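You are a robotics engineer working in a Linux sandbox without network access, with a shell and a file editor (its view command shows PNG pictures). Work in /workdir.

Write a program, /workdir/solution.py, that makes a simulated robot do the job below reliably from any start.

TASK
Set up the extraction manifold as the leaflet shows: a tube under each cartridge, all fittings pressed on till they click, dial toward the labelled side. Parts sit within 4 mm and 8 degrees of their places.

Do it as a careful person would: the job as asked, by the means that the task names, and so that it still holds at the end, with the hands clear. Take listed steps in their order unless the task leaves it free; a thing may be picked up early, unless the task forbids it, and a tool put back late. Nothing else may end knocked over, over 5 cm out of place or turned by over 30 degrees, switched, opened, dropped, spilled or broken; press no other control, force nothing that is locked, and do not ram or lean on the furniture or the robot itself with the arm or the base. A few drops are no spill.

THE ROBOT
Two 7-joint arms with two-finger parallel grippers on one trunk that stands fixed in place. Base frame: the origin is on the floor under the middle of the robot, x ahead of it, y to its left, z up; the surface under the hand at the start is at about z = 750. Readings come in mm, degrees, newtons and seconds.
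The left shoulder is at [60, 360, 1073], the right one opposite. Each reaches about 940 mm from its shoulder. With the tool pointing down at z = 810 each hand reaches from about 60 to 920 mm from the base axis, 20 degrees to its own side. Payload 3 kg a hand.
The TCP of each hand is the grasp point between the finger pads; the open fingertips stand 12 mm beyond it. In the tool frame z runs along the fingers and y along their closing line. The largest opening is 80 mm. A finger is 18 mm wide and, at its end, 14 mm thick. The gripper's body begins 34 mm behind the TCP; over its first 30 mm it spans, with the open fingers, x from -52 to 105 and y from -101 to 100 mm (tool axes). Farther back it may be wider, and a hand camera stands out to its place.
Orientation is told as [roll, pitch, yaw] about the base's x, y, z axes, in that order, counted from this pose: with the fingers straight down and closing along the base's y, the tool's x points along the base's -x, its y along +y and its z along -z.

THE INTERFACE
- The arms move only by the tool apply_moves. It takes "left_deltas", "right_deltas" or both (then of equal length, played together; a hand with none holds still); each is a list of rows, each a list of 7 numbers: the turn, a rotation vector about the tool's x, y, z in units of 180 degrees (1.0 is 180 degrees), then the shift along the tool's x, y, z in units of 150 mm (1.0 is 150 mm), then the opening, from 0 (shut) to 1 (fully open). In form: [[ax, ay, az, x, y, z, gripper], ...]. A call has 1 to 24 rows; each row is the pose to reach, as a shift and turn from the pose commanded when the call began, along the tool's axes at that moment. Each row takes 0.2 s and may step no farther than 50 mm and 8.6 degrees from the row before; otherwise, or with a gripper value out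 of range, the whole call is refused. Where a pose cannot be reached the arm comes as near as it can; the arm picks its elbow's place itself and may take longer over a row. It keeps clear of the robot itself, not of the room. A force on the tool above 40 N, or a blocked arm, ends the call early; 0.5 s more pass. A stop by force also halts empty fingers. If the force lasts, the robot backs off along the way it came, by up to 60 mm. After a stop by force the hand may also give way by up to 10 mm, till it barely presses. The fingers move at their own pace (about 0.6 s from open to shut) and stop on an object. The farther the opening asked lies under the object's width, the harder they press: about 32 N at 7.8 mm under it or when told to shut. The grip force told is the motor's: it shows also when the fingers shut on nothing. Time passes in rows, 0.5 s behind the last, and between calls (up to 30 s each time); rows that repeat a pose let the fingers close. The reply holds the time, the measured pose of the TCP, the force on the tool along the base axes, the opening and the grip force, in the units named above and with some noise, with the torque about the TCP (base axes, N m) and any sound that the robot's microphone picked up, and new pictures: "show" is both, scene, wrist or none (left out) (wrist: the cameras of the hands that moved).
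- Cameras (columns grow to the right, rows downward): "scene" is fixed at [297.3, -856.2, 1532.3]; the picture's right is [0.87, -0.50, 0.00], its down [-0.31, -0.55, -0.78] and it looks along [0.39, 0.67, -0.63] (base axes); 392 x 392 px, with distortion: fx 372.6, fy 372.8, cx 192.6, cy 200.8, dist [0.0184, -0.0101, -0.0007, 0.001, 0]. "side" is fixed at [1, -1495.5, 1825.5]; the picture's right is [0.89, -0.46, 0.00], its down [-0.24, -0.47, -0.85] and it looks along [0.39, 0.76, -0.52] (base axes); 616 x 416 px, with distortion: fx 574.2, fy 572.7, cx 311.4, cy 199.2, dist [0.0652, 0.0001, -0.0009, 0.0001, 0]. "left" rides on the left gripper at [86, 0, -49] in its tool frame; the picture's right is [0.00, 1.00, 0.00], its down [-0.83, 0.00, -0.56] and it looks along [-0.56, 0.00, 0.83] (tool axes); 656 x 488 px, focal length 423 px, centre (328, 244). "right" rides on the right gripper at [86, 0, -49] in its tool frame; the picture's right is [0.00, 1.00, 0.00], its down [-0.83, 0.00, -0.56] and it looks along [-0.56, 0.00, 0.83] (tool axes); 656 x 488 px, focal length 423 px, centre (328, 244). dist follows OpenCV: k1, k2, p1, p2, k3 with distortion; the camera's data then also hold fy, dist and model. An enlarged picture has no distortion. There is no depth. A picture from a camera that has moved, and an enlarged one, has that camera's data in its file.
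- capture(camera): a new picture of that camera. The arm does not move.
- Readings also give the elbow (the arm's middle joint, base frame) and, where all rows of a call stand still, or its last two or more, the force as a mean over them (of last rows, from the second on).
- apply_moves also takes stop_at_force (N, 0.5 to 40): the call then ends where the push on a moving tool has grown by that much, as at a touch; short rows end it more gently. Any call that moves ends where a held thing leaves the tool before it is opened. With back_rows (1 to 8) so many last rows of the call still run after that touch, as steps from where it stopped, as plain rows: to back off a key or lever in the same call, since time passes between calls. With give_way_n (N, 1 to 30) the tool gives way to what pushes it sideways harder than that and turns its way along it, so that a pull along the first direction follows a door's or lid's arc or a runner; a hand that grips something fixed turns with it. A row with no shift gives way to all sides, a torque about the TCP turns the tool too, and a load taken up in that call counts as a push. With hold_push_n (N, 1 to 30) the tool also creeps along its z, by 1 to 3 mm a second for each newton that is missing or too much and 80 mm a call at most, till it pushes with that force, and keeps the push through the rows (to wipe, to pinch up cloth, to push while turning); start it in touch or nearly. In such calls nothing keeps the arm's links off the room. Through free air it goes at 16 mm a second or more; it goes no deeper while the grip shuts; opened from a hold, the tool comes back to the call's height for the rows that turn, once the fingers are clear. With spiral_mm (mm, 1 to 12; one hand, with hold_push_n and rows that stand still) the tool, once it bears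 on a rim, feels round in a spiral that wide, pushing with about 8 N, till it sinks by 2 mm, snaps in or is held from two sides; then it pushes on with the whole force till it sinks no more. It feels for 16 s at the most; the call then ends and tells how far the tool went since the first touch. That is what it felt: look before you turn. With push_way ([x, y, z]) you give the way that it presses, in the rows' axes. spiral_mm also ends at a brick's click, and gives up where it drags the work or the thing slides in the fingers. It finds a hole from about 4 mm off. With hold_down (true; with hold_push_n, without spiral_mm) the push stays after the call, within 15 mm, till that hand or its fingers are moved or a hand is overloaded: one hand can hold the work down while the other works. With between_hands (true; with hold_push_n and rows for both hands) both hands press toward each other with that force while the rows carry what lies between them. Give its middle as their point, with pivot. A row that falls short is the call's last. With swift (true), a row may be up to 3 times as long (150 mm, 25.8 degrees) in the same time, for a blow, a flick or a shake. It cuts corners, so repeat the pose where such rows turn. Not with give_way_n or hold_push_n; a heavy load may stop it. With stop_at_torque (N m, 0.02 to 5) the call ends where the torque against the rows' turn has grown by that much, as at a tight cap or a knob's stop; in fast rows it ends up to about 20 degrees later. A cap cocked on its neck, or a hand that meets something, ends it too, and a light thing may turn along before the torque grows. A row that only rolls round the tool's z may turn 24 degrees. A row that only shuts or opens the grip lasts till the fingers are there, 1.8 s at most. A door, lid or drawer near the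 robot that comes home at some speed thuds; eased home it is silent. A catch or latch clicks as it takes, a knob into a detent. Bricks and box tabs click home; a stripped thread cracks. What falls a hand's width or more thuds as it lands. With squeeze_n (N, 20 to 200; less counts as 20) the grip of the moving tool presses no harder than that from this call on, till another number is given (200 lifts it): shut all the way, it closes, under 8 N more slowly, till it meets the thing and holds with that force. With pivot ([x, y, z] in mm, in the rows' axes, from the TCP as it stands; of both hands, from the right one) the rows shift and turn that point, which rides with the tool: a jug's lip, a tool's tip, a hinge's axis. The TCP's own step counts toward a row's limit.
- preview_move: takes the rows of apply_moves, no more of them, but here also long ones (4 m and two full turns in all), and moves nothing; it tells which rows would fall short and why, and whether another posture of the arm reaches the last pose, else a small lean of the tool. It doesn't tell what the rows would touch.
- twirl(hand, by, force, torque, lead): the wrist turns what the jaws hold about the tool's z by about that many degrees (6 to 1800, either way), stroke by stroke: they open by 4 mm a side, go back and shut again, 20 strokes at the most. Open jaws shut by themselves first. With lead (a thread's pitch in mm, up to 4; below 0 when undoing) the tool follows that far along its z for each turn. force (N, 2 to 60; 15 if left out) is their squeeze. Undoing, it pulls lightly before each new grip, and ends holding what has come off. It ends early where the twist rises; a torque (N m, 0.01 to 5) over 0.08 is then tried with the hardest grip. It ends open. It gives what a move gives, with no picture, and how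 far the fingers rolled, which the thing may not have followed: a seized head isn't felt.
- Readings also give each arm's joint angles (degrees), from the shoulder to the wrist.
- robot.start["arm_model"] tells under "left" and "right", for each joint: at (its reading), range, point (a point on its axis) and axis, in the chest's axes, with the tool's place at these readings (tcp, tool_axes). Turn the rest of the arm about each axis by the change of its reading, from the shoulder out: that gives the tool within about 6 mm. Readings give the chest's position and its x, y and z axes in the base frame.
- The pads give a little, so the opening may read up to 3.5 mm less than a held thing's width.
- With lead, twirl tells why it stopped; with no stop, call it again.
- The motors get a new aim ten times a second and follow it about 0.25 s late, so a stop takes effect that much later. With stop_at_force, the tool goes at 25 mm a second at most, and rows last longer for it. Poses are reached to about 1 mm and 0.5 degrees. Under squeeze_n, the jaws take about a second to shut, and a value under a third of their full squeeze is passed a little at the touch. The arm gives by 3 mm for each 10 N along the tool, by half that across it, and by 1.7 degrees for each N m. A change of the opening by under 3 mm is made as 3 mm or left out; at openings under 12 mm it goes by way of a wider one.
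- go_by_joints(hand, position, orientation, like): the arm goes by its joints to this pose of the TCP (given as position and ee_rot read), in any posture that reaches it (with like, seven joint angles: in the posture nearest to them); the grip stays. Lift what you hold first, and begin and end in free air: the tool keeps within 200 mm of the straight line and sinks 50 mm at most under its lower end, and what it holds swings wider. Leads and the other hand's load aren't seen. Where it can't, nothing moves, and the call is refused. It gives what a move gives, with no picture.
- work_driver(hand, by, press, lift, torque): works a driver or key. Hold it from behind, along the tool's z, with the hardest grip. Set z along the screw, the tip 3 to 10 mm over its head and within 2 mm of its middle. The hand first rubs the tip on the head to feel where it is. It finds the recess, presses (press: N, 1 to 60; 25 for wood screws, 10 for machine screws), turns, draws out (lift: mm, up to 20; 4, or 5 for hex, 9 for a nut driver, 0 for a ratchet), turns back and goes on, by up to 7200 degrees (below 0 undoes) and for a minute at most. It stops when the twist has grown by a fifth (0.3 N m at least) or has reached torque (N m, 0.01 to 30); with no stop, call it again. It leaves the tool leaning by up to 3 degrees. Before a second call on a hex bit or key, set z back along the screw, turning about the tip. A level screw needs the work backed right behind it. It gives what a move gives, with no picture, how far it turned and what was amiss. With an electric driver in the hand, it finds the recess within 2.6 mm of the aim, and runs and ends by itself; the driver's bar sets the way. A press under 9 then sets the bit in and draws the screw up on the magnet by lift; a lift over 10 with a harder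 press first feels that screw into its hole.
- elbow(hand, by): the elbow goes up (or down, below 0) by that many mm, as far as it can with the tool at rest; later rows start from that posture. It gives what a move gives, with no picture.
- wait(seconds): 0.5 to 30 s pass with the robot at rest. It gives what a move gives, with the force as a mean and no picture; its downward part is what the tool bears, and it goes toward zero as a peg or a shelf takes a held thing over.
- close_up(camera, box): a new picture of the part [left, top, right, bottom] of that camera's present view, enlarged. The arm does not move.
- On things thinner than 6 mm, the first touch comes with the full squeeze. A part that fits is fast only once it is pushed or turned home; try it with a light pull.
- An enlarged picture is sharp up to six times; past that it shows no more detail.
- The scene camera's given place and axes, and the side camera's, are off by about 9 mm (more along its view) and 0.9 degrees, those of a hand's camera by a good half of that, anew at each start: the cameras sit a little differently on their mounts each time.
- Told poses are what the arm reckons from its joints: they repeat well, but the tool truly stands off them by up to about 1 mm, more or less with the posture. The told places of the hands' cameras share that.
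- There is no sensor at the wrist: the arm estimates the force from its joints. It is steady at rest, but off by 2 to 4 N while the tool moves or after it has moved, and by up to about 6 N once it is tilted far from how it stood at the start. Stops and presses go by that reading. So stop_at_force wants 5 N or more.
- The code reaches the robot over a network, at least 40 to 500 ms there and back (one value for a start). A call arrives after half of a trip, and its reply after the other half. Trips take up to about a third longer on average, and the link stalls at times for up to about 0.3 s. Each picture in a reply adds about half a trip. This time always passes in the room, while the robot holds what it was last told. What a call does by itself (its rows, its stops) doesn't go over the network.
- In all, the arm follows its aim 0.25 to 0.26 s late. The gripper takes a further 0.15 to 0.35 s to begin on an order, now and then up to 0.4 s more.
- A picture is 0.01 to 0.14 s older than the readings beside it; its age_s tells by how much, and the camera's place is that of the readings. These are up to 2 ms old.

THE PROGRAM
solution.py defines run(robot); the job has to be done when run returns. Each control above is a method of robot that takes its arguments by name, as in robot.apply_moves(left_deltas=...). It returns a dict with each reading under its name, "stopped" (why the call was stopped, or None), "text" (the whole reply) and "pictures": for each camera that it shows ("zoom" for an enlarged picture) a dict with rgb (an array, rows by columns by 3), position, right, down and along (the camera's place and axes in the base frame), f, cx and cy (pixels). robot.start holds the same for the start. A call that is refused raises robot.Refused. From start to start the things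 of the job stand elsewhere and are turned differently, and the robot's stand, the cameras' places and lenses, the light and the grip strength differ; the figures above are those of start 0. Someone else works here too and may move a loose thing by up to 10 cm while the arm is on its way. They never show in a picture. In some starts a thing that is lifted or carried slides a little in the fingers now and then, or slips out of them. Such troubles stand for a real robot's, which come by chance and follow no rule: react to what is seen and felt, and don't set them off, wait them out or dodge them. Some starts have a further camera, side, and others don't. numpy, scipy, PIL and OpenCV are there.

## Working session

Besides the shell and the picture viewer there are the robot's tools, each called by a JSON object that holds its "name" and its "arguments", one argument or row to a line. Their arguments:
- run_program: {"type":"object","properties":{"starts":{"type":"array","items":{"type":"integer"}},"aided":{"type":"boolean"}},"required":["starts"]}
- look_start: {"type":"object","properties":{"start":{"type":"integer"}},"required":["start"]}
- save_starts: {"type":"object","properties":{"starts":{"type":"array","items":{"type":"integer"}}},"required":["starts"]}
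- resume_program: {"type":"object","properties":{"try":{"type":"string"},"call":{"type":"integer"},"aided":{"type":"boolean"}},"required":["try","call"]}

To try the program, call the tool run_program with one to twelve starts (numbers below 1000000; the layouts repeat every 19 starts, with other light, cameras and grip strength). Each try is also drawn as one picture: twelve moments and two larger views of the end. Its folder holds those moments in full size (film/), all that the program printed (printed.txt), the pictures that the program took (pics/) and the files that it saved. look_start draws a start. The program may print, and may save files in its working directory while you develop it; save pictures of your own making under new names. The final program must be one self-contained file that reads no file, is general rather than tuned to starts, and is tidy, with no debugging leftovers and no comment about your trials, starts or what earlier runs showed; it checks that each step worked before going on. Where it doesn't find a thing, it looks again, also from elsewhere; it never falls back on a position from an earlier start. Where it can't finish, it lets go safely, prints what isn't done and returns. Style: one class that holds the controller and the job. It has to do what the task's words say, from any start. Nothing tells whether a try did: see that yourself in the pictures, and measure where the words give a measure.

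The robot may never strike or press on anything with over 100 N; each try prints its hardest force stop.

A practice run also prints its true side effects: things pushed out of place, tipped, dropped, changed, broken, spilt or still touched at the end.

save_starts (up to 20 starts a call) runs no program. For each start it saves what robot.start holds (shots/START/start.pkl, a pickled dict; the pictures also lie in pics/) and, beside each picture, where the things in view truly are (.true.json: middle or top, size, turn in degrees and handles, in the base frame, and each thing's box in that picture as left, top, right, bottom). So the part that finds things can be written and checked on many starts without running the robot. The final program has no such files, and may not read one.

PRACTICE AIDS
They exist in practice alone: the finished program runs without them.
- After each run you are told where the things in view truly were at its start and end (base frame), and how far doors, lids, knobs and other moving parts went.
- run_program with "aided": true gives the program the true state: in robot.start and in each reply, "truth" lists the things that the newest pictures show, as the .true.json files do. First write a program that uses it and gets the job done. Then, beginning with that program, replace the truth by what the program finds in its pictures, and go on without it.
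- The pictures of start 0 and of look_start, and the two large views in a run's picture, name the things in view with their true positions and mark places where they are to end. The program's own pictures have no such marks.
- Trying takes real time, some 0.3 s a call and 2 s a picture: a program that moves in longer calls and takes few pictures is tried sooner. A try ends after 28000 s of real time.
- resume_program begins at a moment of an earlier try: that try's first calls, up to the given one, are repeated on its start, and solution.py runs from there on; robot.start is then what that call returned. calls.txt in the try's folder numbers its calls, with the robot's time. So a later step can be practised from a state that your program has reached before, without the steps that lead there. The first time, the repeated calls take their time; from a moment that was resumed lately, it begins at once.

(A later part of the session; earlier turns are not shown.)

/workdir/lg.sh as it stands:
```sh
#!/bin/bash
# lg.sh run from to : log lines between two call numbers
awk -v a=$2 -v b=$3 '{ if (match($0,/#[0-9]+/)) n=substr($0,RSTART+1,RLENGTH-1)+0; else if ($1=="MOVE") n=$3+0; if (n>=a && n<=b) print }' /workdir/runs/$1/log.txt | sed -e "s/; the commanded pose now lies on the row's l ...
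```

{"name": "run_program", "arguments": {
  "starts": [136,137,138,139,140,141,142,143,144,145,146,147]
}}

```text
start 136: the program ran to its end; ended at 1485 s after 736 calls; force stops 0; side effects: none; picture: runs/025_start136/film.png
truly, at the start (base frame, mm): glass manifold tank middle [666.0, -155.0, 811.0], turned -88.0 degrees; white tube carrier middle [577.0, -438.0, 805.0], turned -89.0 degrees; white manifold lid middle [692.0, -437.0, 775.0], turned -89.0 degrees; amber test tube middle [696.0, 244.0, 804.0], turned -90.0 degrees; amber test tube middle [696.0, 202.0, 804.0], turned -90.0 degrees; amber test tube middle [696.0, 160.0, 804.0], turned -90.0 degrees; amber test tube middle [696.0, 118.0, 804.0], turned -90.0 degrees; amber test tube middle [696.0, 76.0, 804.0], turned -90.0 degrees; blue stopcock middle [515.0, 240.0, 755.0], turned -2.0 degrees; green sorbent cartridge middle [464.0, 268.0, 759.0], turned 99.0 degrees; blue stopcock middle [553.0, -116.0, 755.0], turned 116.0 degrees; green sorbent cartridge middle [474.0, 129.0, 759.0], turned 50.0 degrees; blue stopcock middle [465.0, 29.0, 755.0], turned -19.0 degrees; green sorbent cartridge middle [630.0, 160.0, 792.0], turned -90.0 degrees; blue stopcock middle [511.0, -44.0, 755.0], turned 131.0 degrees; green sorbent cartridge middle [630.0, 118.0, 792.0], turned -90.0 degrees
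truly, at the end (base frame, mm): glass manifold tank middle [667.0, -155.0, 811.0], turned -88.0 degrees; white tube carrier middle [667.0, -167.0, 809.0], turned -88.0 degrees; white manifold lid middle [668.0, -166.0, 885.0], turned -88.0 degrees; amber test tube middle [670.0, -220.0, 812.0], turned -89.0 degrees; amber test tube middle [668.0, -193.0, 812.0], turned -58.0 degrees; amber test tube middle [666.0, -142.0, 812.0], turned -103.0 degrees; amber test tube middle [664.0, -114.0, 812.0], turned -87.0 degrees; amber test tube middle [664.0, -86.0, 812.0], turned -73.0 degrees; blue stopcock middle [667.0, -219.0, 903.0], turned -87.0 degrees; green sorbent cartridge middle [669.0, -191.0, 950.0], turned 95.0 degrees; blue stopcock middle [662.0, -86.0, 902.0], turned -88.0 degrees; green sorbent cartridge middle [667.0, -142.0, 950.0], turned 93.0 degrees; blue stopcock middle [664.0, -142.0, 902.0], turned -87.0 degrees; green sorbent cartridge middle [671.0, -219.0, 950.0], turned -58.0 degrees; blue stopcock middle [666.0, -191.0, 903.0], turned -88.0 degrees; green sorbent cartridge middle [666.0, -113.0, 950.0], turned -89.0 degrees
TROUBLE step 8 call 264 the rack is not where it was
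TROUBLE step 8 call 267 the rack is not where it was
TROUBLE step 8 call 302 the rack is not where it was
TROUBLE step 8 call 305 the rack is not where it was
TROUBLE step 18 call 657 the gauge is not where it should be
DONE t1485

start 137: the program ran to its end; ended at 636 s after 403 calls; force stops 0; side effects: none; picture: runs/025_start137/film.png
truly, at the start (base frame, mm): glass manifold tank middle [566.0, -205.0, 811.0], turned -90.0 degrees; white tube carrier middle [467.0, -526.0, 805.0], turned -93.0 degrees; white manifold lid middle [582.0, -532.0, 775.0], turned -93.0 degrees; amber test tube middle [596.0, 194.0, 804.0], turned -90.0 degrees; amber test tube middle [596.0, 152.0, 804.0], turned -90.0 degrees; amber test tube middle [596.0, 110.0, 804.0], turned -90.0 degrees; amber test tube middle [596.0, 68.0, 804.0], turned -90.0 degrees; amber test tube middle [596.0, 26.0, 804.0], turned -90.0 degrees; blue stopcock middle [385.0, 25.0, 755.0], turned 14.0 degrees; green sorbent cartridge middle [369.0, 78.0, 759.0], turned 30.0 degrees; blue stopcock middle [379.0, 143.0, 755.0], turned -44.0 degrees; green sorbent cartridge middle [443.0, 235.0, 759.0], turned -153.0 degrees; blue stopcock middle [418.0, -73.0, 755.0], turned 18.0 degrees; green sorbent cartridge middle [530.0, 110.0, 792.0], turned -90.0 degrees; blue stopcock middle [481.0, -91.0, 755.0], turned 164.0 degrees; green sorbent cartridge middle [530.0, 68.0, 792.0], turned -90.0 degrees
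truly, at the end (base frame, mm): glass manifold tank middle [566.0, -205.0, 811.0], turned -90.0 degrees; white tube carrier middle [566.0, -217.0, 809.0], turned -90.0 degrees; white manifold lid middle [566.0, -215.0, 885.0], turned -90.0 degrees; amber test tube middle [567.0, -270.0, 812.0], turned -90.0 degrees; amber test tube middle [566.0, -243.0, 812.0], turned -90.0 degrees; amber test tube middle [566.0, -192.0, 812.0], turned -90.0 degrees; amber test tube middle [566.0, -164.0, 812.0], turned -90.0 degrees; amber test tube middle [567.0, -136.0, 812.0], turned -75.0 degrees; blue stopcock middle [385.0, 25.0, 755.0], turned 14.0 degrees; green sorbent cartridge middle [369.0, 78.0, 759.0], turned 30.0 degrees; blue stopcock middle [563.0, -162.0, 903.0], turned -93.0 degrees; green sorbent cartridge middle [443.0, 235.0, 759.0], turned -153.0 degrees; blue stopcock middle [418.0, -73.0, 755.0], turned 18.0 degrees; green sorbent cartridge middle [530.0, 110.0, 792.0], turned -90.0 degrees; blue stopcock middle [386.0, -239.0, 757.0], turned 135.0 degrees; green sorbent cartridge middle [530.0, 68.0, 792.0], turned -90.0 degrees
TROUBLE step 8 call 183 the left arm does not get there
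TROUBLE step 8 call 204 the left arm does not get there
TROUBLE step 9 call 273 the left arm was stopped on its way: it found no way there; nothing moved
TROUBLE step 9 call 294 the left arm was stopped on its way: it found no way there; nothing moved
TROUBLE step 9 call 326 the left arm does not get there
TROUBLE step 9 call 347 the left arm does not get there
TROUBLE step 9 call 384 the left arm was stopped on its way: it found no way there; nothing moved
FAILED gave up step 9 t636

start 138: the program ran to its end; ended at 998 s after 569 calls; force stops 0; side effects: none; picture: runs/025_start138/film.png
truly, at the start (base frame, mm): glass manifold tank middle [617.0, -87.0, 811.0], turned -94.0 degrees; white tube carrier middle [525.0, -395.0, 805.0], turned -95.0 degrees; white manifold lid middle [639.0, -404.0, 775.0], turned -95.0 degrees; amber test tube middle [646.0, 294.0, 804.0], turned -90.0 degrees; amber test tube middle [646.0, 252.0, 804.0], turned -90.0 degrees; amber test tube middle [646.0, 210.0, 804.0], turned -90.0 degrees; amber test tube middle [646.0, 168.0, 804.0], turned -90.0 degrees; amber test tube middle [646.0, 126.0, 804.0], turned -90.0 degrees; blue stopcock middle [446.0, 257.0, 755.0], turned 95.0 degrees; green sorbent cartridge middle [607.0, 350.0, 759.0], turned -165.0 degrees; blue stopcock middle [395.0, 185.0, 755.0], turned 167.0 degrees; green sorbent cartridge middle [442.0, 87.0, 759.0], turned -49.0 degrees; blue stopcock middle [445.0, -15.0, 755.0], turned 14.0 degrees; green sorbent cartridge middle [580.0, 210.0, 792.0], turned -90.0 degrees; blue stopcock middle [465.0, 129.0, 755.0], turned -17.0 degrees; green sorbent cartridge middle [580.0, 168.0, 792.0], turned -90.0 degrees
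truly, at the end (base frame, mm): glass manifold tank middle [618.0, -87.0, 811.0], turned -94.0 degrees; white tube carrier middle [617.0, -98.0, 809.0], turned -94.0 degrees; white manifold lid middle [618.0, -99.0, 885.0], turned -94.0 degrees; amber test tube middle [612.0, -150.0, 812.0], turned -110.0 degrees; amber test tube middle [615.0, -123.0, 812.0], turned -138.0 degrees; amber test tube middle [618.0, -73.0, 812.0], turned -109.0 degrees; amber test tube middle [621.0, -46.0, 812.0], turned -95.0 degrees; amber test tube middle [623.0, -18.0, 812.0], turned -121.0 degrees; blue stopcock middle [611.0, -151.0, 903.0], turned -95.0 degrees; green sorbent cartridge middle [616.0, -124.0, 950.0], turned 13.0 degrees; blue stopcock middle [620.0, -18.0, 902.0], turned -93.0 degrees; green sorbent cartridge middle [620.0, -73.0, 950.0], turned 81.0 degrees; blue stopcock middle [616.0, -73.0, 903.0], turned -95.0 degrees; green sorbent cartridge middle [614.0, -152.0, 950.0], turned -156.0 degrees; blue stopcock middle [613.0, -123.0, 902.0], turned -95.0 degrees; green sorbent cartridge middle [622.0, -46.0, 950.0], turned -97.0 degrees
TROUBLE step 11 call 332 the stopcock is not where it should be
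DONE t998

start 139: the program ran to its end; ended at 870 s after 504 calls; force stops 0; side effects: none; picture: runs/025_start139/film.png
truly, at the start (base frame, mm): glass manifold tank middle [623.0, -220.0, 811.0], turned -94.0 degrees; white tube carrier middle [516.0, -510.0, 805.0], turned -90.0 degrees; white manifold lid middle [631.0, -509.0, 775.0], turned -90.0 degrees; amber test tube middle [646.0, 194.0, 804.0], turned -90.0 degrees; amber test tube middle [646.0, 152.0, 804.0], turned -90.0 degrees; amber test tube middle [646.0, 110.0, 804.0], turned -90.0 degrees; amber test tube middle [646.0, 68.0, 804.0], turned -90.0 degrees; amber test tube middle [646.0, 26.0, 804.0], turned -90.0 degrees; blue stopcock middle [424.0, 232.0, 755.0], turned -141.0 degrees; green sorbent cartridge middle [626.0, 273.0, 759.0], turned 165.0 degrees; blue stopcock middle [493.0, 262.0, 755.0], turned 131.0 degrees; green sorbent cartridge middle [439.0, -203.0, 759.0], turned -167.0 degrees; blue stopcock middle [436.0, 160.0, 755.0], turned -20.0 degrees; green sorbent cartridge middle [580.0, 110.0, 792.0], turned -90.0 degrees; blue stopcock middle [553.0, 272.0, 755.0], turned -88.0 degrees; green sorbent cartridge middle [580.0, 68.0, 792.0], turned -90.0 degrees
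truly, at the end (base frame, mm): glass manifold tank middle [625.0, -220.0, 811.0], turned -94.0 degrees; white tube carrier middle [624.0, -232.0, 809.0], turned -94.0 degrees; white manifold lid middle [625.0, -230.0, 885.0], turned -94.0 degrees; amber test tube middle [621.0, -286.0, 812.0], turned -78.0 degrees; amber test tube middle [623.0, -258.0, 812.0], turned -94.0 degrees; amber test tube middle [625.0, -208.0, 812.0], turned -109.0 degrees; amber test tube middle [627.0, -180.0, 812.0], turned -79.0 degrees; amber test tube middle [629.0, -152.0, 812.0], turned -79.0 degrees; blue stopcock middle [623.0, -205.0, 902.0], turned -94.0 degrees; green sorbent cartridge middle [623.0, -255.0, 950.0], turned 87.0 degrees; blue stopcock middle [620.0, -255.0, 902.0], turned -93.0 degrees; green sorbent cartridge middle [627.0, -205.0, 950.0], turned 115.0 degrees; blue stopcock middle [625.0, -177.0, 902.0], turned -91.0 degrees; green sorbent cartridge middle [621.0, -283.0, 950.0], turned -51.0 degrees; blue stopcock middle [618.0, -283.0, 902.0], turned -94.0 degrees; green sorbent cartridge middle [629.0, -177.0, 950.0], turned -108.0 degrees
DONE t870

start 140: the program ran to its end; ended at 647 s after 385 calls; force stops 0; side effects: spe tap2 on the floor; picture: runs/025_start140/film.png
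truly, at the start (base frame, mm): glass manifold tank middle [720.0, -273.0, 811.0], turned -90.0 degrees; white tube carrier middle [635.0, -558.0, 805.0], turned -88.0 degrees; white manifold lid middle [750.0, -554.0, 775.0], turned -88.0 degrees; amber test tube middle [746.0, 144.0, 804.0], turned -90.0 degrees; amber test tube middle [746.0, 102.0, 804.0], turned -90.0 degrees; amber test tube middle [746.0, 60.0, 804.0], turned -90.0 degrees; amber test tube middle [746.0, 18.0, 804.0], turned -90.0 degrees; amber test tube middle [746.0, -24.0, 804.0], turned -90.0 degrees; blue stopcock middle [673.0, 233.0, 755.0], turned 140.0 degrees; green sorbent cartridge middle [553.0, -26.0, 763.0], turned -172.0 degrees; blue stopcock middle [529.0, 159.0, 755.0], turned -148.0 degrees; green sorbent cartridge middle [550.0, 225.0, 759.0], turned -41.0 degrees; blue stopcock middle [596.0, -266.0, 755.0], turned 101.0 degrees; green sorbent cartridge middle [680.0, 60.0, 792.0], turned -90.0 degrees; blue stopcock middle [613.0, -208.0, 755.0], turned 36.0 degrees; green sorbent cartridge middle [680.0, 18.0, 792.0], turned -90.0 degrees
truly, at the end (base frame, mm): glass manifold tank middle [721.0, -273.0, 811.0], turned -90.0 degrees; white tube carrier middle [721.0, -286.0, 809.0], turned -90.0 degrees; white manifold lid middle [720.0, -285.0, 885.0], turned -90.0 degrees; amber test tube middle [721.0, -339.0, 812.0], turned -60.0 degrees; amber test tube middle [721.0, -311.0, 812.0], turned -61.0 degrees; amber test tube middle [720.0, -261.0, 812.0], turned 135.0 degrees; amber test tube middle [720.0, -233.0, 812.0], turned -76.0 degrees; amber test tube middle [721.0, -205.0, 812.0], turned -75.0 degrees; blue stopcock middle [717.0, -310.0, 902.0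], turned -90.0 degrees; green sorbent cartridge middle [553.0, -26.0, 763.0], turned -155.0 degrees; blue stopcock middle [716.0, -260.0, 903.0], turned -89.0 degrees; green sorbent cartridge middle [550.0, 225.0, 759.0], turned -41.0 degrees; blue stopcock middle [65.0, -620.0, 18.0], turned 121.0 degrees; green sorbent cartridge middle [680.0, 59.0, 792.0], turned -90.0 degrees; blue stopcock middle [716.0, -204.0, 902.0], turned -90.0 degrees; green sorbent cartridge middle [680.0, 17.0, 792.0], turned -90.0 degrees
TROUBLE step 0 call 24 the right arm was stopped on its way: stopped in row 22 (right hand): the held thing left the tool; the comman
TROUBLE step 11 call 312 no stopcock is to be seen
TROUBLE step 11 call 328 no stopcock is to be seen
TROUBLE step 11 call 344 no stopcock is to be seen
TROUBLE step 11 call 363 no stopcock is to be seen
TROUBLE step 11 call 381 no stopcock is to be seen
FAILED gave up step 11 t647

start 141: the program ran to its end; ended at 876 s after 533 calls; force stops 0; side effects: spe stopper on the floor; picture: runs/025_start141/film.png
truly, at the start (base frame, mm): glass manifold tank middle [770.0, -250.0, 811.0], turned -90.0 degrees; white tube carrier middle [661.0, -550.0, 805.0], turned -92.0 degrees; white manifold lid middle [776.0, -554.0, 775.0], turned -92.0 degrees; amber test tube middle [796.0, 144.0, 804.0], turned -90.0 degrees; amber test tube middle [796.0, 102.0, 804.0], turned -90.0 degrees; amber test tube middle [796.0, 60.0, 804.0], turned -90.0 degrees; amber test tube middle [796.0, 18.0, 804.0], turned -90.0 degrees; amber test tube middle [796.0, -24.0, 804.0], turned -90.0 degrees; blue stopcock middle [559.0, 95.0, 755.0], turned 129.0 degrees; green sorbent cartridge middle [629.0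, -211.0, 759.0], turned 63.0 degrees; blue stopcock middle [647.0, -307.0, 755.0], turned 17.0 degrees; green sorbent cartridge middle [755.0, 208.0, 759.0], turned 151.0 degrees; blue stopcock middle [593.0, -42.0, 755.0], turned 75.0 degrees; green sorbent cartridge middle [730.0, 60.0, 792.0], turned -90.0 degrees; blue stopcock middle [685.0, 198.0, 755.0], turned -148.0 degrees; green sorbent cartridge middle [730.0, 18.0, 792.0], turned -90.0 degrees
truly, at the end (base frame, mm): glass manifold tank middle [755.0, -252.0, 811.0], turned -90.0 degrees; white tube carrier middle [756.0, -264.0, 809.0], turned -90.0 degrees; white manifold lid middle [756.0, -263.0, 885.0], turned -90.0 degrees; amber test tube middle [756.0, -316.0, 812.0], turned -15.0 degrees; amber test tube middle [756.0, -289.0, 812.0], turned -46.0 degrees; amber test tube middle [756.0, -238.0, 812.0], turned 148.0 degrees; amber test tube middle [757.0, -211.0, 812.0], turned -61.0 degrees; amber test tube middle [757.0, -183.0, 812.0], turned -62.0 degrees; blue stopcock middle [753.0, -315.0, 903.0], turned -91.0 degrees; green sorbent cartridge middle [734.0, 101.0, 792.0], turned 135.0 degrees; blue stopcock middle [752.0, -182.0, 903.0], turned -89.0 degrees; green sorbent cartridge middle [755.0, 208.0, 759.0], turned 151.0 degrees; blue stopcock middle [753.0, -288.0, 903.0], turned -89.0 degrees; green sorbent cartridge middle [732.0, 59.0, 792.0], turned -90.0 degrees; blue stopcock middle [753.0, -210.0, 902.0], turned -89.0 degrees; green sorbent cartridge middle [732.0, 17.0, 792.0], turned -90.0 degrees
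TROUBLE step 11 call 416 the stopcock does not go in
TROUBLE step 12 call 461 the right arm was stopped on its way: stopped (right hand): the held thing left the tool; the commanded pose i
TROUBLE step 12 call 478 no plug is to be seen
TROUBLE step 12 call 494 no plug is to be seen
TROUBLE step 12 call 512 no plug is to be seen
TROUBLE step 12 call 530 no plug is to be seen
FAILED gave up step 12 t876

start 142: the program ran to its end; ended at 1265 s after 642 calls; force stops 0; side effects: none; picture: runs/025_start142/film.png
truly, at the start (base frame, mm): glass manifold tank middle [668.0, -291.0, 811.0], turned -93.0 degrees; white tube carrier middle [582.0, -645.0, 805.0], turned -71.0 degrees; white manifold lid middle [691.0, -607.0, 775.0], turned -71.0 degrees; amber test tube middle [696.0, 94.0, 804.0], turned -90.0 degrees; amber test tube middle [696.0, 52.0, 804.0], turned -90.0 degrees; amber test tube middle [696.0, 10.0, 804.0], turned -90.0 degrees; amber test tube middle [696.0, -32.0, 804.0], turned -90.0 degrees; amber test tube middle [696.0, -74.0, 804.0], turned -90.0 degrees; blue stopcock middle [646.0, 182.0, 755.0], turned -161.0 degrees; green sorbent cartridge middle [509.0, -31.0, 763.0], turned 70.0 degrees; blue stopcock middle [582.0, 149.0, 755.0], turned -47.0 degrees; green sorbent cartridge middle [502.0, 122.0, 759.0], turned 21.0 degrees; blue stopcock middle [495.0, -51.0, 755.0], turned -91.0 degrees; green sorbent cartridge middle [630.0, 10.0, 792.0], turned -90.0 degrees; blue stopcock middle [478.0, -106.0, 755.0], turned 157.0 degrees; green sorbent cartridge middle [630.0, -32.0, 792.0], turned -90.0 degrees
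truly, at the end (base frame, mm): glass manifold tank middle [669.0, -291.0, 811.0], turned -93.0 degrees; white tube carrier middle [669.0, -303.0, 809.0], turned -93.0 degrees; white manifold lid middle [670.0, -302.0, 885.0], turned -93.0 degrees; amber test tube middle [666.0, -357.0, 812.0], turned -63.0 degrees; amber test tube middle [668.0, -328.0, 812.0], turned -78.0 degrees; amber test tube middle [670.0, -279.0, 812.0], turned -94.0 degrees; amber test tube middle [673.0, -251.0, 812.0], turned -78.0 degrees; amber test tube middle [675.0, -223.0, 812.0], turned -79.0 degrees; blue stopcock middle [669.0, -249.0, 902.0], turned -91.0 degrees; green sorbent cartridge middle [671.0, -277.0, 950.0], turned -93.0 degrees; blue stopcock middle [665.0, -327.0, 903.0], turned -92.0 degrees; green sorbent cartridge middle [668.0, -327.0, 950.0], turned 134.0 degrees; blue stopcock middle [663.0, -355.0, 902.0], turned -91.0 degrees; green sorbent cartridge middle [666.0, -355.0, 950.0], turned -48.0 degrees; blue stopcock middle [667.0, -277.0, 902.0], turned -91.0 degrees; green sorbent cartridge middle [672.0, -249.0, 950.0], turned -110.0 degrees
TROUBLE step 15 call 500 the cartridge is not where it should be
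DONE t1265

start 143: the program ran to its end; ended at 1541 s after 763 calls; force stops 0; side effects: none; picture: runs/025_start143/film.png
truly, at the start (base frame, mm): glass manifold tank middle [667.0, -257.0, 811.0], turned -81.0 degrees; white tube carrier middle [586.0, -568.0, 805.0], turned -85.0 degrees; white manifold lid middle [700.0, -558.0, 775.0], turned -85.0 degrees; amber test tube middle [696.0, 144.0, 804.0], turned -90.0 degrees; amber test tube middle [696.0, 102.0, 804.0], turned -90.0 degrees; amber test tube middle [696.0, 60.0, 804.0], turned -90.0 degrees; amber test tube middle [696.0, 18.0, 804.0], turned -90.0 degrees; amber test tube middle [696.0, -24.0, 804.0], turned -90.0 degrees; blue stopcock middle [474.0, 43.0, 755.0], turned -148.0 degrees; green sorbent cartridge middle [479.0, -154.0, 759.0], turned 1.0 degrees; blue stopcock middle [498.0, -239.0, 755.0], turned 18.0 degrees; green sorbent cartridge middle [647.0, -102.0, 759.0], turned -2.0 degrees; blue stopcock middle [563.0, -234.0, 755.0], turned 54.0 degrees; green sorbent cartridge middle [630.0, 60.0, 792.0], turned -90.0 degrees; blue stopcock middle [541.0, -120.0, 755.0], turned 160.0 degrees; green sorbent cartridge middle [630.0, 18.0, 792.0], turned -90.0 degrees
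truly, at the end (base frame, mm): glass manifold tank middle [667.0, -257.0, 811.0], turned -81.0 degrees; white tube carrier middle [669.0, -268.0, 809.0], turned -81.0 degrees; white manifold lid middle [670.0, -267.0, 885.0], turned -81.0 degrees; amber test tube middle [677.0, -321.0, 812.0], turned -34.0 degrees; amber test tube middle [673.0, -293.0, 812.0], turned -66.0 degrees; amber test tube middle [666.0, -244.0, 812.0], turned -97.0 degrees; amber test tube middle [662.0, -216.0, 812.0], turned -67.0 degrees; amber test tube middle [657.0, -189.0, 812.0], turned -67.0 degrees; blue stopcock middle [659.0, -215.0, 902.0], turned -82.0 degrees; green sorbent cartridge middle [667.0, -243.0, 950.0], turned 174.0 degrees; blue stopcock middle [663.0, -243.0, 902.0], turned -79.0 degrees; green sorbent cartridge middle [678.0, -319.0, 950.0], turned -128.0 degrees; blue stopcock middle [655.0, -188.0, 902.0], turned -80.0 degrees; green sorbent cartridge middle [674.0, -292.0, 950.0], turned -25.0 degrees; blue stopcock middle [675.0, -320.0, 902.0], turned -79.0 degrees; green sorbent cartridge middle [662.0, -215.0, 950.0], turned -99.0 degrees
TROUBLE step 11 call 425 the hand met something on its way to the stopcock
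TROUBLE step 11 call 476 the stopcock is not where it should be
TROUBLE step 12 call 537 the plug was missed
DONE t1541

start 144: the program ran to its end; ended at 987 s after 598 calls; force stops 0; side effects: none; picture: runs/025_start144/film.png
truly, at the start (base frame, mm): glass manifold tank middle [618.0, -150.0, 811.0], turned -91.0 degrees; white tube carrier middle [531.0, -450.0, 805.0], turned -90.0 degrees; white manifold lid middle [645.0, -451.0, 775.0], turned -90.0 degrees; amber test tube middle [646.0, 244.0, 804.0], turned -90.0 degrees; amber test tube middle [646.0, 202.0, 804.0], turned -90.0 degrees; amber test tube middle [646.0, 160.0, 804.0], turned -90.0 degrees; amber test tube middle [646.0, 118.0, 804.0], turned -90.0 degrees; amber test tube middle [646.0, 76.0, 804.0], turned -90.0 degrees; blue stopcock middle [445.0, 190.0, 755.0], turned -44.0 degrees; green sorbent cartridge middle [617.0, 324.0, 759.0], turned -25.0 degrees; blue stopcock middle [434.0, 8.0, 755.0], turned 113.0 degrees; green sorbent cartridge middle [556.0, 297.0, 759.0], turned 135.0 degrees; blue stopcock middle [467.0, -155.0, 755.0], turned -173.0 degrees; green sorbent cartridge middle [580.0, 160.0, 792.0], turned -90.0 degrees; blue stopcock middle [529.0, -48.0, 755.0], turned 69.0 degrees; green sorbent cartridge middle [580.0, 118.0, 792.0], turned -90.0 degrees
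truly, at the end (base frame, mm): glass manifold tank middle [619.0, -150.0, 811.0], turned -92.0 degrees; white tube carrier middle [619.0, -161.0, 809.0], turned -92.0 degrees; white manifold lid middle [620.0, -161.0, 885.0], turned -92.0 degrees; amber test tube middle [617.0, -213.0, 812.0], turned -77.0 degrees; amber test tube middle [618.0, -185.0, 812.0], turned -91.0 degrees; amber test tube middle [620.0, -135.0, 812.0], turned -107.0 degrees; amber test tube middle [622.0, -108.0, 812.0], turned -92.0 degrees; amber test tube middle [623.0, -80.0, 812.0], turned -93.0 degrees; blue stopcock middle [615.0, -186.0, 903.0], turned -87.0 degrees; green sorbent cartridge middle [619.0, -186.0, 950.0], turned 63.0 degrees; blue stopcock middle [614.0, -214.0, 902.0], turned -92.0 degrees; green sorbent cartridge middle [620.0, -136.0, 950.0], turned 26.0 degrees; blue stopcock middle [618.0, -80.0, 902.0], turned -91.0 degrees; green sorbent cartridge middle [618.0, -213.0, 950.0], turned -168.0 degrees; blue stopcock middle [617.0, -136.0, 902.0], turned -93.0 degrees; green sorbent cartridge middle [621.0, -108.0, 950.0], turned -155.0 degrees
TROUBLE step 7 call 196 the stopcock does not go in
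TROUBLE step 18 call 547 the lid is not where it was
DONE t987

start 145: the program ran to its end; ended at 991 s after 575 calls; force stops 0; side effects: none; picture: runs/025_start145/film.png
truly, at the start (base frame, mm): glass manifold tank middle [575.0, -106.0, 811.0], turned -93.0 degrees; white tube carrier middle [483.0, -391.0, 805.0], turned -90.0 degrees; white manifold lid middle [598.0, -392.0, 775.0], turned -90.0 degrees; amber test tube middle [596.0, 294.0, 804.0], turned -90.0 degrees; amber test tube middle [596.0, 252.0, 804.0], turned -90.0 degrees; amber test tube middle [596.0, 210.0, 804.0], turned -90.0 degrees; amber test tube middle [596.0, 168.0, 804.0], turned -90.0 degrees; amber test tube middle [596.0, 126.0, 804.0], turned -90.0 degrees; blue stopcock middle [382.0, 210.0, 755.0], turned 67.0 degrees; green sorbent cartridge middle [378.0, -31.0, 759.0], turned -72.0 degrees; blue stopcock middle [522.0, 32.0, 755.0], turned -91.0 degrees; green sorbent cartridge middle [385.0, 308.0, 759.0], turned 90.0 degrees; blue stopcock middle [418.0, 181.0, 757.0], turned -171.0 degrees; green sorbent cartridge middle [530.0, 210.0, 792.0], turned -90.0 degrees; blue stopcock middle [482.0, -100.0, 755.0], turned 103.0 degrees; green sorbent cartridge middle [530.0, 168.0, 792.0], turned -90.0 degrees
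truly, at the end (base frame, mm): glass manifold tank middle [575.0, -106.0, 811.0], turned -93.0 degrees; white tube carrier middle [574.0, -116.0, 809.0], turned -93.0 degrees; white manifold lid middle [576.0, -117.0, 885.0], turned -93.0 degrees; amber test tube middle [571.0, -168.0, 812.0], turned -108.0 degrees; amber test tube middle [572.0, -141.0, 812.0], turned -137.0 degrees; amber test tube middle [575.0, -90.0, 812.0], turned -108.0 degrees; amber test tube middle [577.0, -63.0, 812.0], turned -93.0 degrees; amber test tube middle [579.0, -36.0, 812.0], turned -93.0 degrees; blue stopcock middle [570.0, -170.0, 903.0], turned -94.0 degrees; green sorbent cartridge middle [577.0, -92.0, 950.0], turned 133.0 degrees; blue stopcock middle [576.0, -36.0, 902.0], turned -93.0 degrees; green sorbent cartridge middle [575.0, -142.0, 950.0], turned 59.0 degrees; blue stopcock middle [571.0, -142.0, 902.0], turned -93.0 degrees; green sorbent cartridge middle [573.0, -170.0, 950.0], turned -169.0 degrees; blue stopcock middle [574.0, -64.0, 902.0], turned -92.0 degrees; green sorbent cartridge middle [578.0, -64.0, 950.0], turned -109.0 degrees
DONE t991

start 146: the program ran to its end; ended at 1173 s after 587 calls; force stops 0; side effects: none; picture: runs/025_start146/film.png
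truly, at the start (base frame, mm): glass manifold tank middle [674.0, -219.0, 811.0], turned -88.0 degrees; white tube carrier middle [588.0, -498.0, 805.0], turned -94.0 degrees; white manifold lid middle [703.0, -505.0, 775.0], turned -94.0 degrees; amber test tube middle [696.0, 194.0, 804.0], turned -90.0 degrees; amber test tube middle [696.0, 152.0, 804.0], turned -90.0 degrees; amber test tube middle [696.0, 110.0, 804.0], turned -90.0 degrees; amber test tube middle [696.0, 68.0, 804.0], turned -90.0 degrees; amber test tube middle [696.0, 26.0, 804.0], turned -90.0 degrees; blue stopcock middle [512.0, -98.0, 755.0], turned 178.0 degrees; green sorbent cartridge middle [508.0, -195.0, 759.0], turned -97.0 degrees; blue stopcock middle [498.0, -10.0, 755.0], turned 47.0 degrees; green sorbent cartridge middle [499.0, 83.0, 759.0], turned -106.0 degrees; blue stopcock middle [479.0, -63.0, 755.0], turned 24.0 degrees; green sorbent cartridge middle [630.0, 110.0, 792.0], turned -90.0 degrees; blue stopcock middle [485.0, 168.0, 755.0], turned 28.0 degrees; green sorbent cartridge middle [630.0, 68.0, 792.0], turned -90.0 degrees
truly, at the end (base frame, mm): glass manifold tank middle [675.0, -219.0, 811.0], turned -88.0 degrees; white tube carrier middle [676.0, -232.0, 809.0], turned -89.0 degrees; white manifold lid middle [677.0, -229.0, 885.0], turned -88.0 degrees; amber test tube middle [677.0, -285.0, 812.0], turned -43.0 degrees; amber test tube middle [676.0, -257.0, 812.0], turned -44.0 degrees; amber test tube middle [674.0, -207.0, 812.0], turned -136.0 degrees; amber test tube middle [674.0, -179.0, 812.0], turned -73.0 degrees; amber test tube middle [674.0, -151.0, 812.0], turned -73.0 degrees; blue stopcock middle [671.0, -148.0, 902.0],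 turned -87.0 degrees; green sorbent cartridge middle [676.0, -204.0, 950.0], turned -101.0 degrees; blue stopcock middle [672.0, -204.0, 902.0], turned -86.0 degrees; green sorbent cartridge middle [678.0, -254.0, 950.0], turned -114.0 degrees; blue stopcock middle [671.0, -176.0, 902.0], turned -88.0 degrees; green sorbent cartridge middle [679.0, -282.0, 950.0], turned -45.0 degrees; blue stopcock middle [674.0, -254.0, 903.0], turned -89.0 degrees; green sorbent cartridge middle [675.0, -176.0, 950.0], turned -105.0 degrees
TROUBLE step 7 call 148 the stopcock is not where it should be
TROUBLE step 8 call 216 the right arm was stopped on its way: stopped in row 11 (right hand): the held thing left the tool; the comman
DONE t1173

start 147: the program ran to its end; ended at 1399 s after 718 calls; force stops 0; side effects: none; picture: runs/025_start147/film.png
truly, at the start (base frame, mm): glass manifold tank middle [772.0, -152.0, 811.0], turned -92.0 degrees; white tube carrier middle [687.0, -478.0, 805.0], turned -68.0 degrees; white manifold lid middle [794.0, -435.0, 775.0], turned -68.0 degrees; amber test tube middle [796.0, 244.0, 804.0], turned -90.0 degrees; amber test tube middle [796.0, 202.0, 804.0], turned -90.0 degrees; amber test tube middle [796.0, 160.0, 804.0], turned -90.0 degrees; amber test tube middle [796.0, 118.0, 804.0], turned -90.0 degrees; amber test tube middle [796.0, 76.0, 804.0], turned -90.0 degrees; blue stopcock middle [709.0, 312.0, 755.0], turned -177.0 degrees; green sorbent cartridge middle [616.0, 250.0, 759.0], turned -106.0 degrees; blue stopcock middle [641.0, 344.0, 755.0], turned 148.0 degrees; green sorbent cartridge middle [747.0, -1.0, 759.0], turned -114.0 degrees; blue stopcock middle [655.0, -28.0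, 755.0], turned -1.0 degrees; green sorbent cartridge middle [730.0, 160.0, 792.0], turned -90.0 degrees; blue stopcock middle [626.0, -172.0, 755.0], turned 46.0 degrees; green sorbent cartridge middle [730.0, 118.0, 792.0], turned -90.0 degrees
truly, at the end (base frame, mm): glass manifold tank middle [737.0, -160.0, 811.0], turned -92.0 degrees; white tube carrier middle [736.0, -172.0, 809.0], turned -92.0 degrees; white manifold lid middle [737.0, -172.0, 885.0], turned -92.0 degrees; amber test tube middle [735.0, -226.0, 812.0], turned -61.0 degrees; amber test tube middle [736.0, -197.0, 812.0], turned -76.0 degrees; amber test tube middle [737.0, -146.0, 812.0], turned -76.0 degrees; amber test tube middle [738.0, -118.0, 812.0], turned -107.0 degrees; amber test tube middle [739.0, -90.0, 812.0], turned -109.0 degrees; blue stopcock middle [733.0, -197.0, 902.0], turned -92.0 degrees; green sorbent cartridge middle [735.0, -225.0, 950.0], turned 130.0 degrees; blue stopcock middle [732.0, -225.0, 902.0], turned -93.0 degrees; green sorbent cartridge middle [738.0, -147.0, 950.0], turned 154.0 degrees; blue stopcock middle [736.0, -119.0, 902.0], turned -93.0 degrees; green sorbent cartridge middle [737.0, -197.0, 950.0], turned -63.0 degrees; blue stopcock middle [737.0, -91.0, 902.0], turned -93.0 degrees; green sorbent cartridge middle [739.0, -119.0, 950.0], turned -94.0 degrees
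DONE t1399
```

```bash
cd /workdir; W=210 ./lg.sh 025_start140 16 26 | cut -c1-210; echo; W=210 ./lg.sh 025_start141 450 463 | cut -c1-210;  echo; W=210 ./lg.sh 025_start137 176 186 | cut -c1-210; W=210 ./lg.sh 025_start137 199 222 | cut -c1-210
```

```text
 #16 t30 l n18 sw p[ 249.2 659.2 1101.9] F[ 1.8 0.5 -1.8] o80.0 g0 
 found {'tube': 5, 'cartridge': 5, 'stopcock': 5, 'plug': 1, 'gauge': 1, 'rack': 1, 'tank': 1, 'lid': 1, 'carrier': 1}
MOVE call 16 t30 step 0: stopcock 3 right 11/-20>-139/-21 to rack [-63.1 -30.3 6. ] cost 1.8 
 #17 t33 r n2 sw p[ 475.9 -280.6 1021.3] F[ 1.1 -1.6 -0.5] o22.2 g0 
 joints [ 12.4 -5. -3. 139.1 0.2 26.1 -1.7] asked [ 14.2 -5. -4.7 139.2 0.3 25.8 -1.8]
 #18 t35 r go_by n0 p[ 593.6 -270.7 1021.9] F[-0.5 -0.1 -0.3] o22.2 g0 
 #19 t37 r n6 sw p[ 593.5 -269.6 820.9] F[ 0.6 -1. -0.3] o22.2 g0 
 fit v20 stopcock 0.88 d[ 0.3 -0. -0. ] r[-0.6 -0.3 -0. ]
 #21 t38 r n3 p[ 604.3 -268. 789.3] F[-0.7 -1.7 -0.9] o22.2 g0 
 #22 t40 r n5 {F10} p[ 613.8 -266.8 764.9] F[0.3 0.1 0. ] o22.2 g0 
 #23 t42 r n1 p[ 613.8 -266.9 764.8] F[ 0.1 -0.1 -0.3] o10.7 g38 
 #24 t47 r n24 sw p[ 533.9 -127.7 867.9] F[ 0.6 -1. 0.6] o0.0 g28 stopped in row 22: the held thing left the tool 
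TROUBLE step 0 call 24 the right arm was stopped on its way: stopped in row 22: the held thing left the tool; the comman
 #25 t48 r n1 p[ 533.7 -127.6 868.1] F[1.7 0.1 0.8] o0.0 g27 {'heard': 'thud, thud'}
 #26 t49 r n6 sw p[ 533.8 -127.6 1023.4] F[ 1.1 -0.8 -0.8] o0.0 g27 
 joints [-55.4 -32.7 -3.4 146. -2.1 66.4 -57.6] asked [-54.8 -32.7 -4. 146. -2.3 66.7 -57.2]

 #450 t763 r n1 p[ 759. -321.9 919.1] F[2. 0.4 0.6] o33.8 g0 
 #451 t765 r n4 p[ 758.9 -322.2 964.2] F[1.8 1.3 0.6] o33.8 g0 
 fit v452 stopcock 0.84 d[ 0.5 -1.4 1.3] r[ 0. -0.1 -0.8]
MOVE call 452 t765 step 12: plug 1 right 130/52>15/-38 to rack [0. 0. 5.] cost 1.9 
 #453 t767 r n3 sw p[ 758.7 -321.9 1077.8] F[ 2.4 0.2 -0.1] o21.8 g0 
 joints [ 22.2 -16.9 2.8 144.2 -64.2 57.2 -65.3] asked [ 23.1 -16.8 2. 144.1 -64.3 57.6 -65.3]
 #454 t770 r go_by n0 p[ 522.9 -271.3 1077.3] F[-0.8 0.2 -0.1] o21.8 g0 
 #455 t772 r n7 sw p[ 522. -271.3 801.3] F[0. 0. 1.2] o21.8 g0 
 fit v456 plug 0.84 d[ 0.5 -0.5 -0. ] r[ 0.1 0.1 -0.1]
 #457 t773 r n3 p[ 540.8 -292.2 781.6] F[-2.2 1.7 0.2] o21.8 g0 
 #458 t775 r n5 {F10} p[ 554. -308.3 765. ] F[-2.4 1. 0.3] o21.8 g0 
 #459 t776 r n1 p[ 554. -308.1 765.4] F[-2.7 1.4 0.2] o11.2 g32 
 #460 t779 r n9 sw p[ 553.5 -306.7 1075.5] F[-0.4 0.5 -0.2] o11.2 g32 
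 joints [ 27.7 -4.3 -4.7 131.3 -48.7 60.5 -66. ] asked [ 79.2 12.5 -53.5 123. 4.3 12.9 11.2]
 #461 t781 r go_by n0 p[ 564.1 -256.6 1048. ] F[ 1. 0.1 -1.7] o0.0 g25 stopped: the held thing left the tool {'heard': 'thud'}
TROUBLE step 12 call 461 the right arm was stopped on its way: stopped: the held thing left the tool; the commanded pose i
 #462 t781 r n1 p[ 562.7 -258.1 1048.3] F[-1.4 1.1 -1.5] o0.0 g25 {'heard': 'thud, thud'}
 #463 t783 r n3 sw p[ 562.9 -258.2 1078.5] F[-0.9 -0.8 -2. ] o0.0 g25 
 joints [-54.5 -32.8 -4.4 146. -2.3 66.6 -57.3] asked [-54.8 -32.7 -4. 146. -2.3 66.6 -57.2]

 #176 t278 r n4 p[ 568.3 -143. 963.4] F[-2.2 -0.9 -0.4] o34.0 g0 
 fit v177 stopcock 0.87 d[ 0.7 -0.2 1.6] r[-0. 0.2 -2.1]
MOVE call 177 t278 step 8: stopcock 5 left -134/51>1/-39 to rack [0. 0. 5.] cost 1.6 
 #178 t280 r n3 sw p[ 569. -143. 1063.1] F[-1.7 0. -1. ] o34.0 g0 
 joints [-54.5 -32.8 -4.3 146.1 -2.4 66.5 -57. ] asked [-54.8 -32.7 -4. 146. -2.3 66.7 -57.2]
 #179 t283 r go_by n0 p[ 249.8 -680. 1099.8] F[ 1.1 1.1 -2.1] o34.0 g0 
 #180 t284 r n1 sw p[ 250. -680. 1099.9] F[ 1. 1.1 -2.2] o34.0 g0 
 #181 t285 l n1 sw p[ 250.2 660.3 1099.6] F[1.4 0.3 1.3] o22.2 g0 
 joints [ 78.3 28.7 -2.1 82.6 -41. 99. -53.3] asked [ 80.6 28.6 -5.1 82.7 -39.7 98.3 -53.9]
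 #182 t290 l go_by n0 p[ 339.9 -192.6 1077.5] F[-0.2 1.1 2. ] o22.2 g0 
 #183 t293 l n7 sw p[ 339.9 -192.7 1023.7] F[1. 1.8 3.2] o22.2 g0 
TROUBLE step 8 call 183 the left arm does not get there
 #184 t294 l n3 sw p[ 339.8 -192.2 1078.3] F[0.1 2.3 1.4] o22.2 g0 
 joints [-52.4 -36.1 -4.6 148.4 -3. 67.7 -54.9] asked [-53.3 -36.2 -3.8 148.5 -2.4 67.7 -55.5]
 #185 t298 l go_by n0 p[ 249.4 660.3 1100. ] F[ 0.1 -0.3 3.5] o22.2 g0 
 #186 t299 l n1 sw p[ 250.8 659.6 1100. ] F[-0.4 -0.3 2.9] o22.2 g0 
 #199 t315 r n1 sw p[ 532.6 -472. 1076.9] F[ 0.2 0.7 -1.3] o80.0 g0 
 joints [-54.7 -33. -4.1 146.1 -2.3 66.6 -57.2] asked [-54.8 -32.7 -4. 146. -2.3 66.7 -57.2]
 #200 t319 r go_by n0 p[ 249.8 -679.3 1100.7] F[-0.6 -0.6 -0.5] o80.0 g0 
 #201 t320 r n1 sw p[ 249.9 -679.3 1099.3] F[-0.6 -0.5 -0.1] o80.0 g0 
 found {'tube': 5, 'cartridge': 5, 'stopcock': 5, 'plug': 1, 'gauge': 1, 'rack': 1, 'tank': 1, 'lid': 1, 'carrier': 1}
MOVE call 201 t320 step 8: stopcock 5 left -133/51>-3/-39 to rack [0. 0. 5.] cost 2.9 
 #202 t323 l n1 sw p[ 550.2 62.9 1078.4] F[-0.4 1.1 1.2] o22.2 g0 
 joints [ 78.5 29.4 -2.7 81.3 -40.2 99.7 -53. ] asked [ 80.4 29.7 -5.3 81. -39.2 99.4 -53.7]
 #203 t327 l go_by n0 p[ 342.2 -193.4 1078.1] F[-1.6 0.2 2.9] o22.2 g0 
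 #204 t330 l n7 sw p[ 341.7 -193.4 1033.6] F[-1. -1. 2.1] o22.2 g0 
TROUBLE step 8 call 204 the left arm does not get there
 #205 t331 l n3 sw p[ 342.1 -194.2 1063.5] F[0.5 0.2 1.8] o22.2 g0 
 joints [-52.4 -36.1 -4.6 148.3 -3.1 67.7 -54.8] asked [-53.3 -36.2 -3.8 148.5 -2.4 67.7 -55.5]
 #206 t335 l go_by n0 p[ 249.9 660.9 1100.1] F[ 0.4 -0.9 -0.4] o22.2 g0 
 #207 t336 l n1 sw p[ 250.5 658.9 1100. ] F[-0.1 -0.1 0.9] o22.2 g0 
 #208 t338 l n10 sw p[ 429. 116.1 1133.4] F[ 0.5 -0.3 2.6] o79.8 g0 
 #211 t341 l n6 sw p[ 526.7 272.9 1077.6] F[-1.7 0.4 2.8] o79.8 g0 
 #214 t344 l n8 sw p[ 580.1 95.2 1071.7] F[0. 2.2 3.5] o79.8 g0 
 #217 t346 l n5 sw p[ 520.2 -26.6 1086.8] F[-0.5 1.8 2.3] o79.8 g0 
 #220 t352 r n1 sw p[ 501.8 -563.9 1094. ] F[-1.7 0.5 -0.2] o80.0 g0 
 joints [-54.4 -32.5 -4.3 145.8 -2.3 66.8 -57.2] asked [-54.8 -32.7 -4. 146. -2.3 66.7 -57.2]
 #221 t354 r go_by n0 p[ 250.9 -679.7 1099.4] F[-1.7 -0.2 -1. ] o80.0 g0 
 #222 t355 r n1 sw p[ 250.3 -680.7 1100.5] F[-1.3 -0.3 -1.2] o80.0 g0 
 found {'tube': 5, 'cartridge': 5, 'stopcock': 5, 'plug': 1, 'gauge': 1, 'rack': 1, 'tank': 1, 'lid': 1, 'carrier': 1}
MOVE call 222 t355 step 8: stopcock 1 left -134/51>-2/-39 to rack [0. 0. 5.] cost 2.1 
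```

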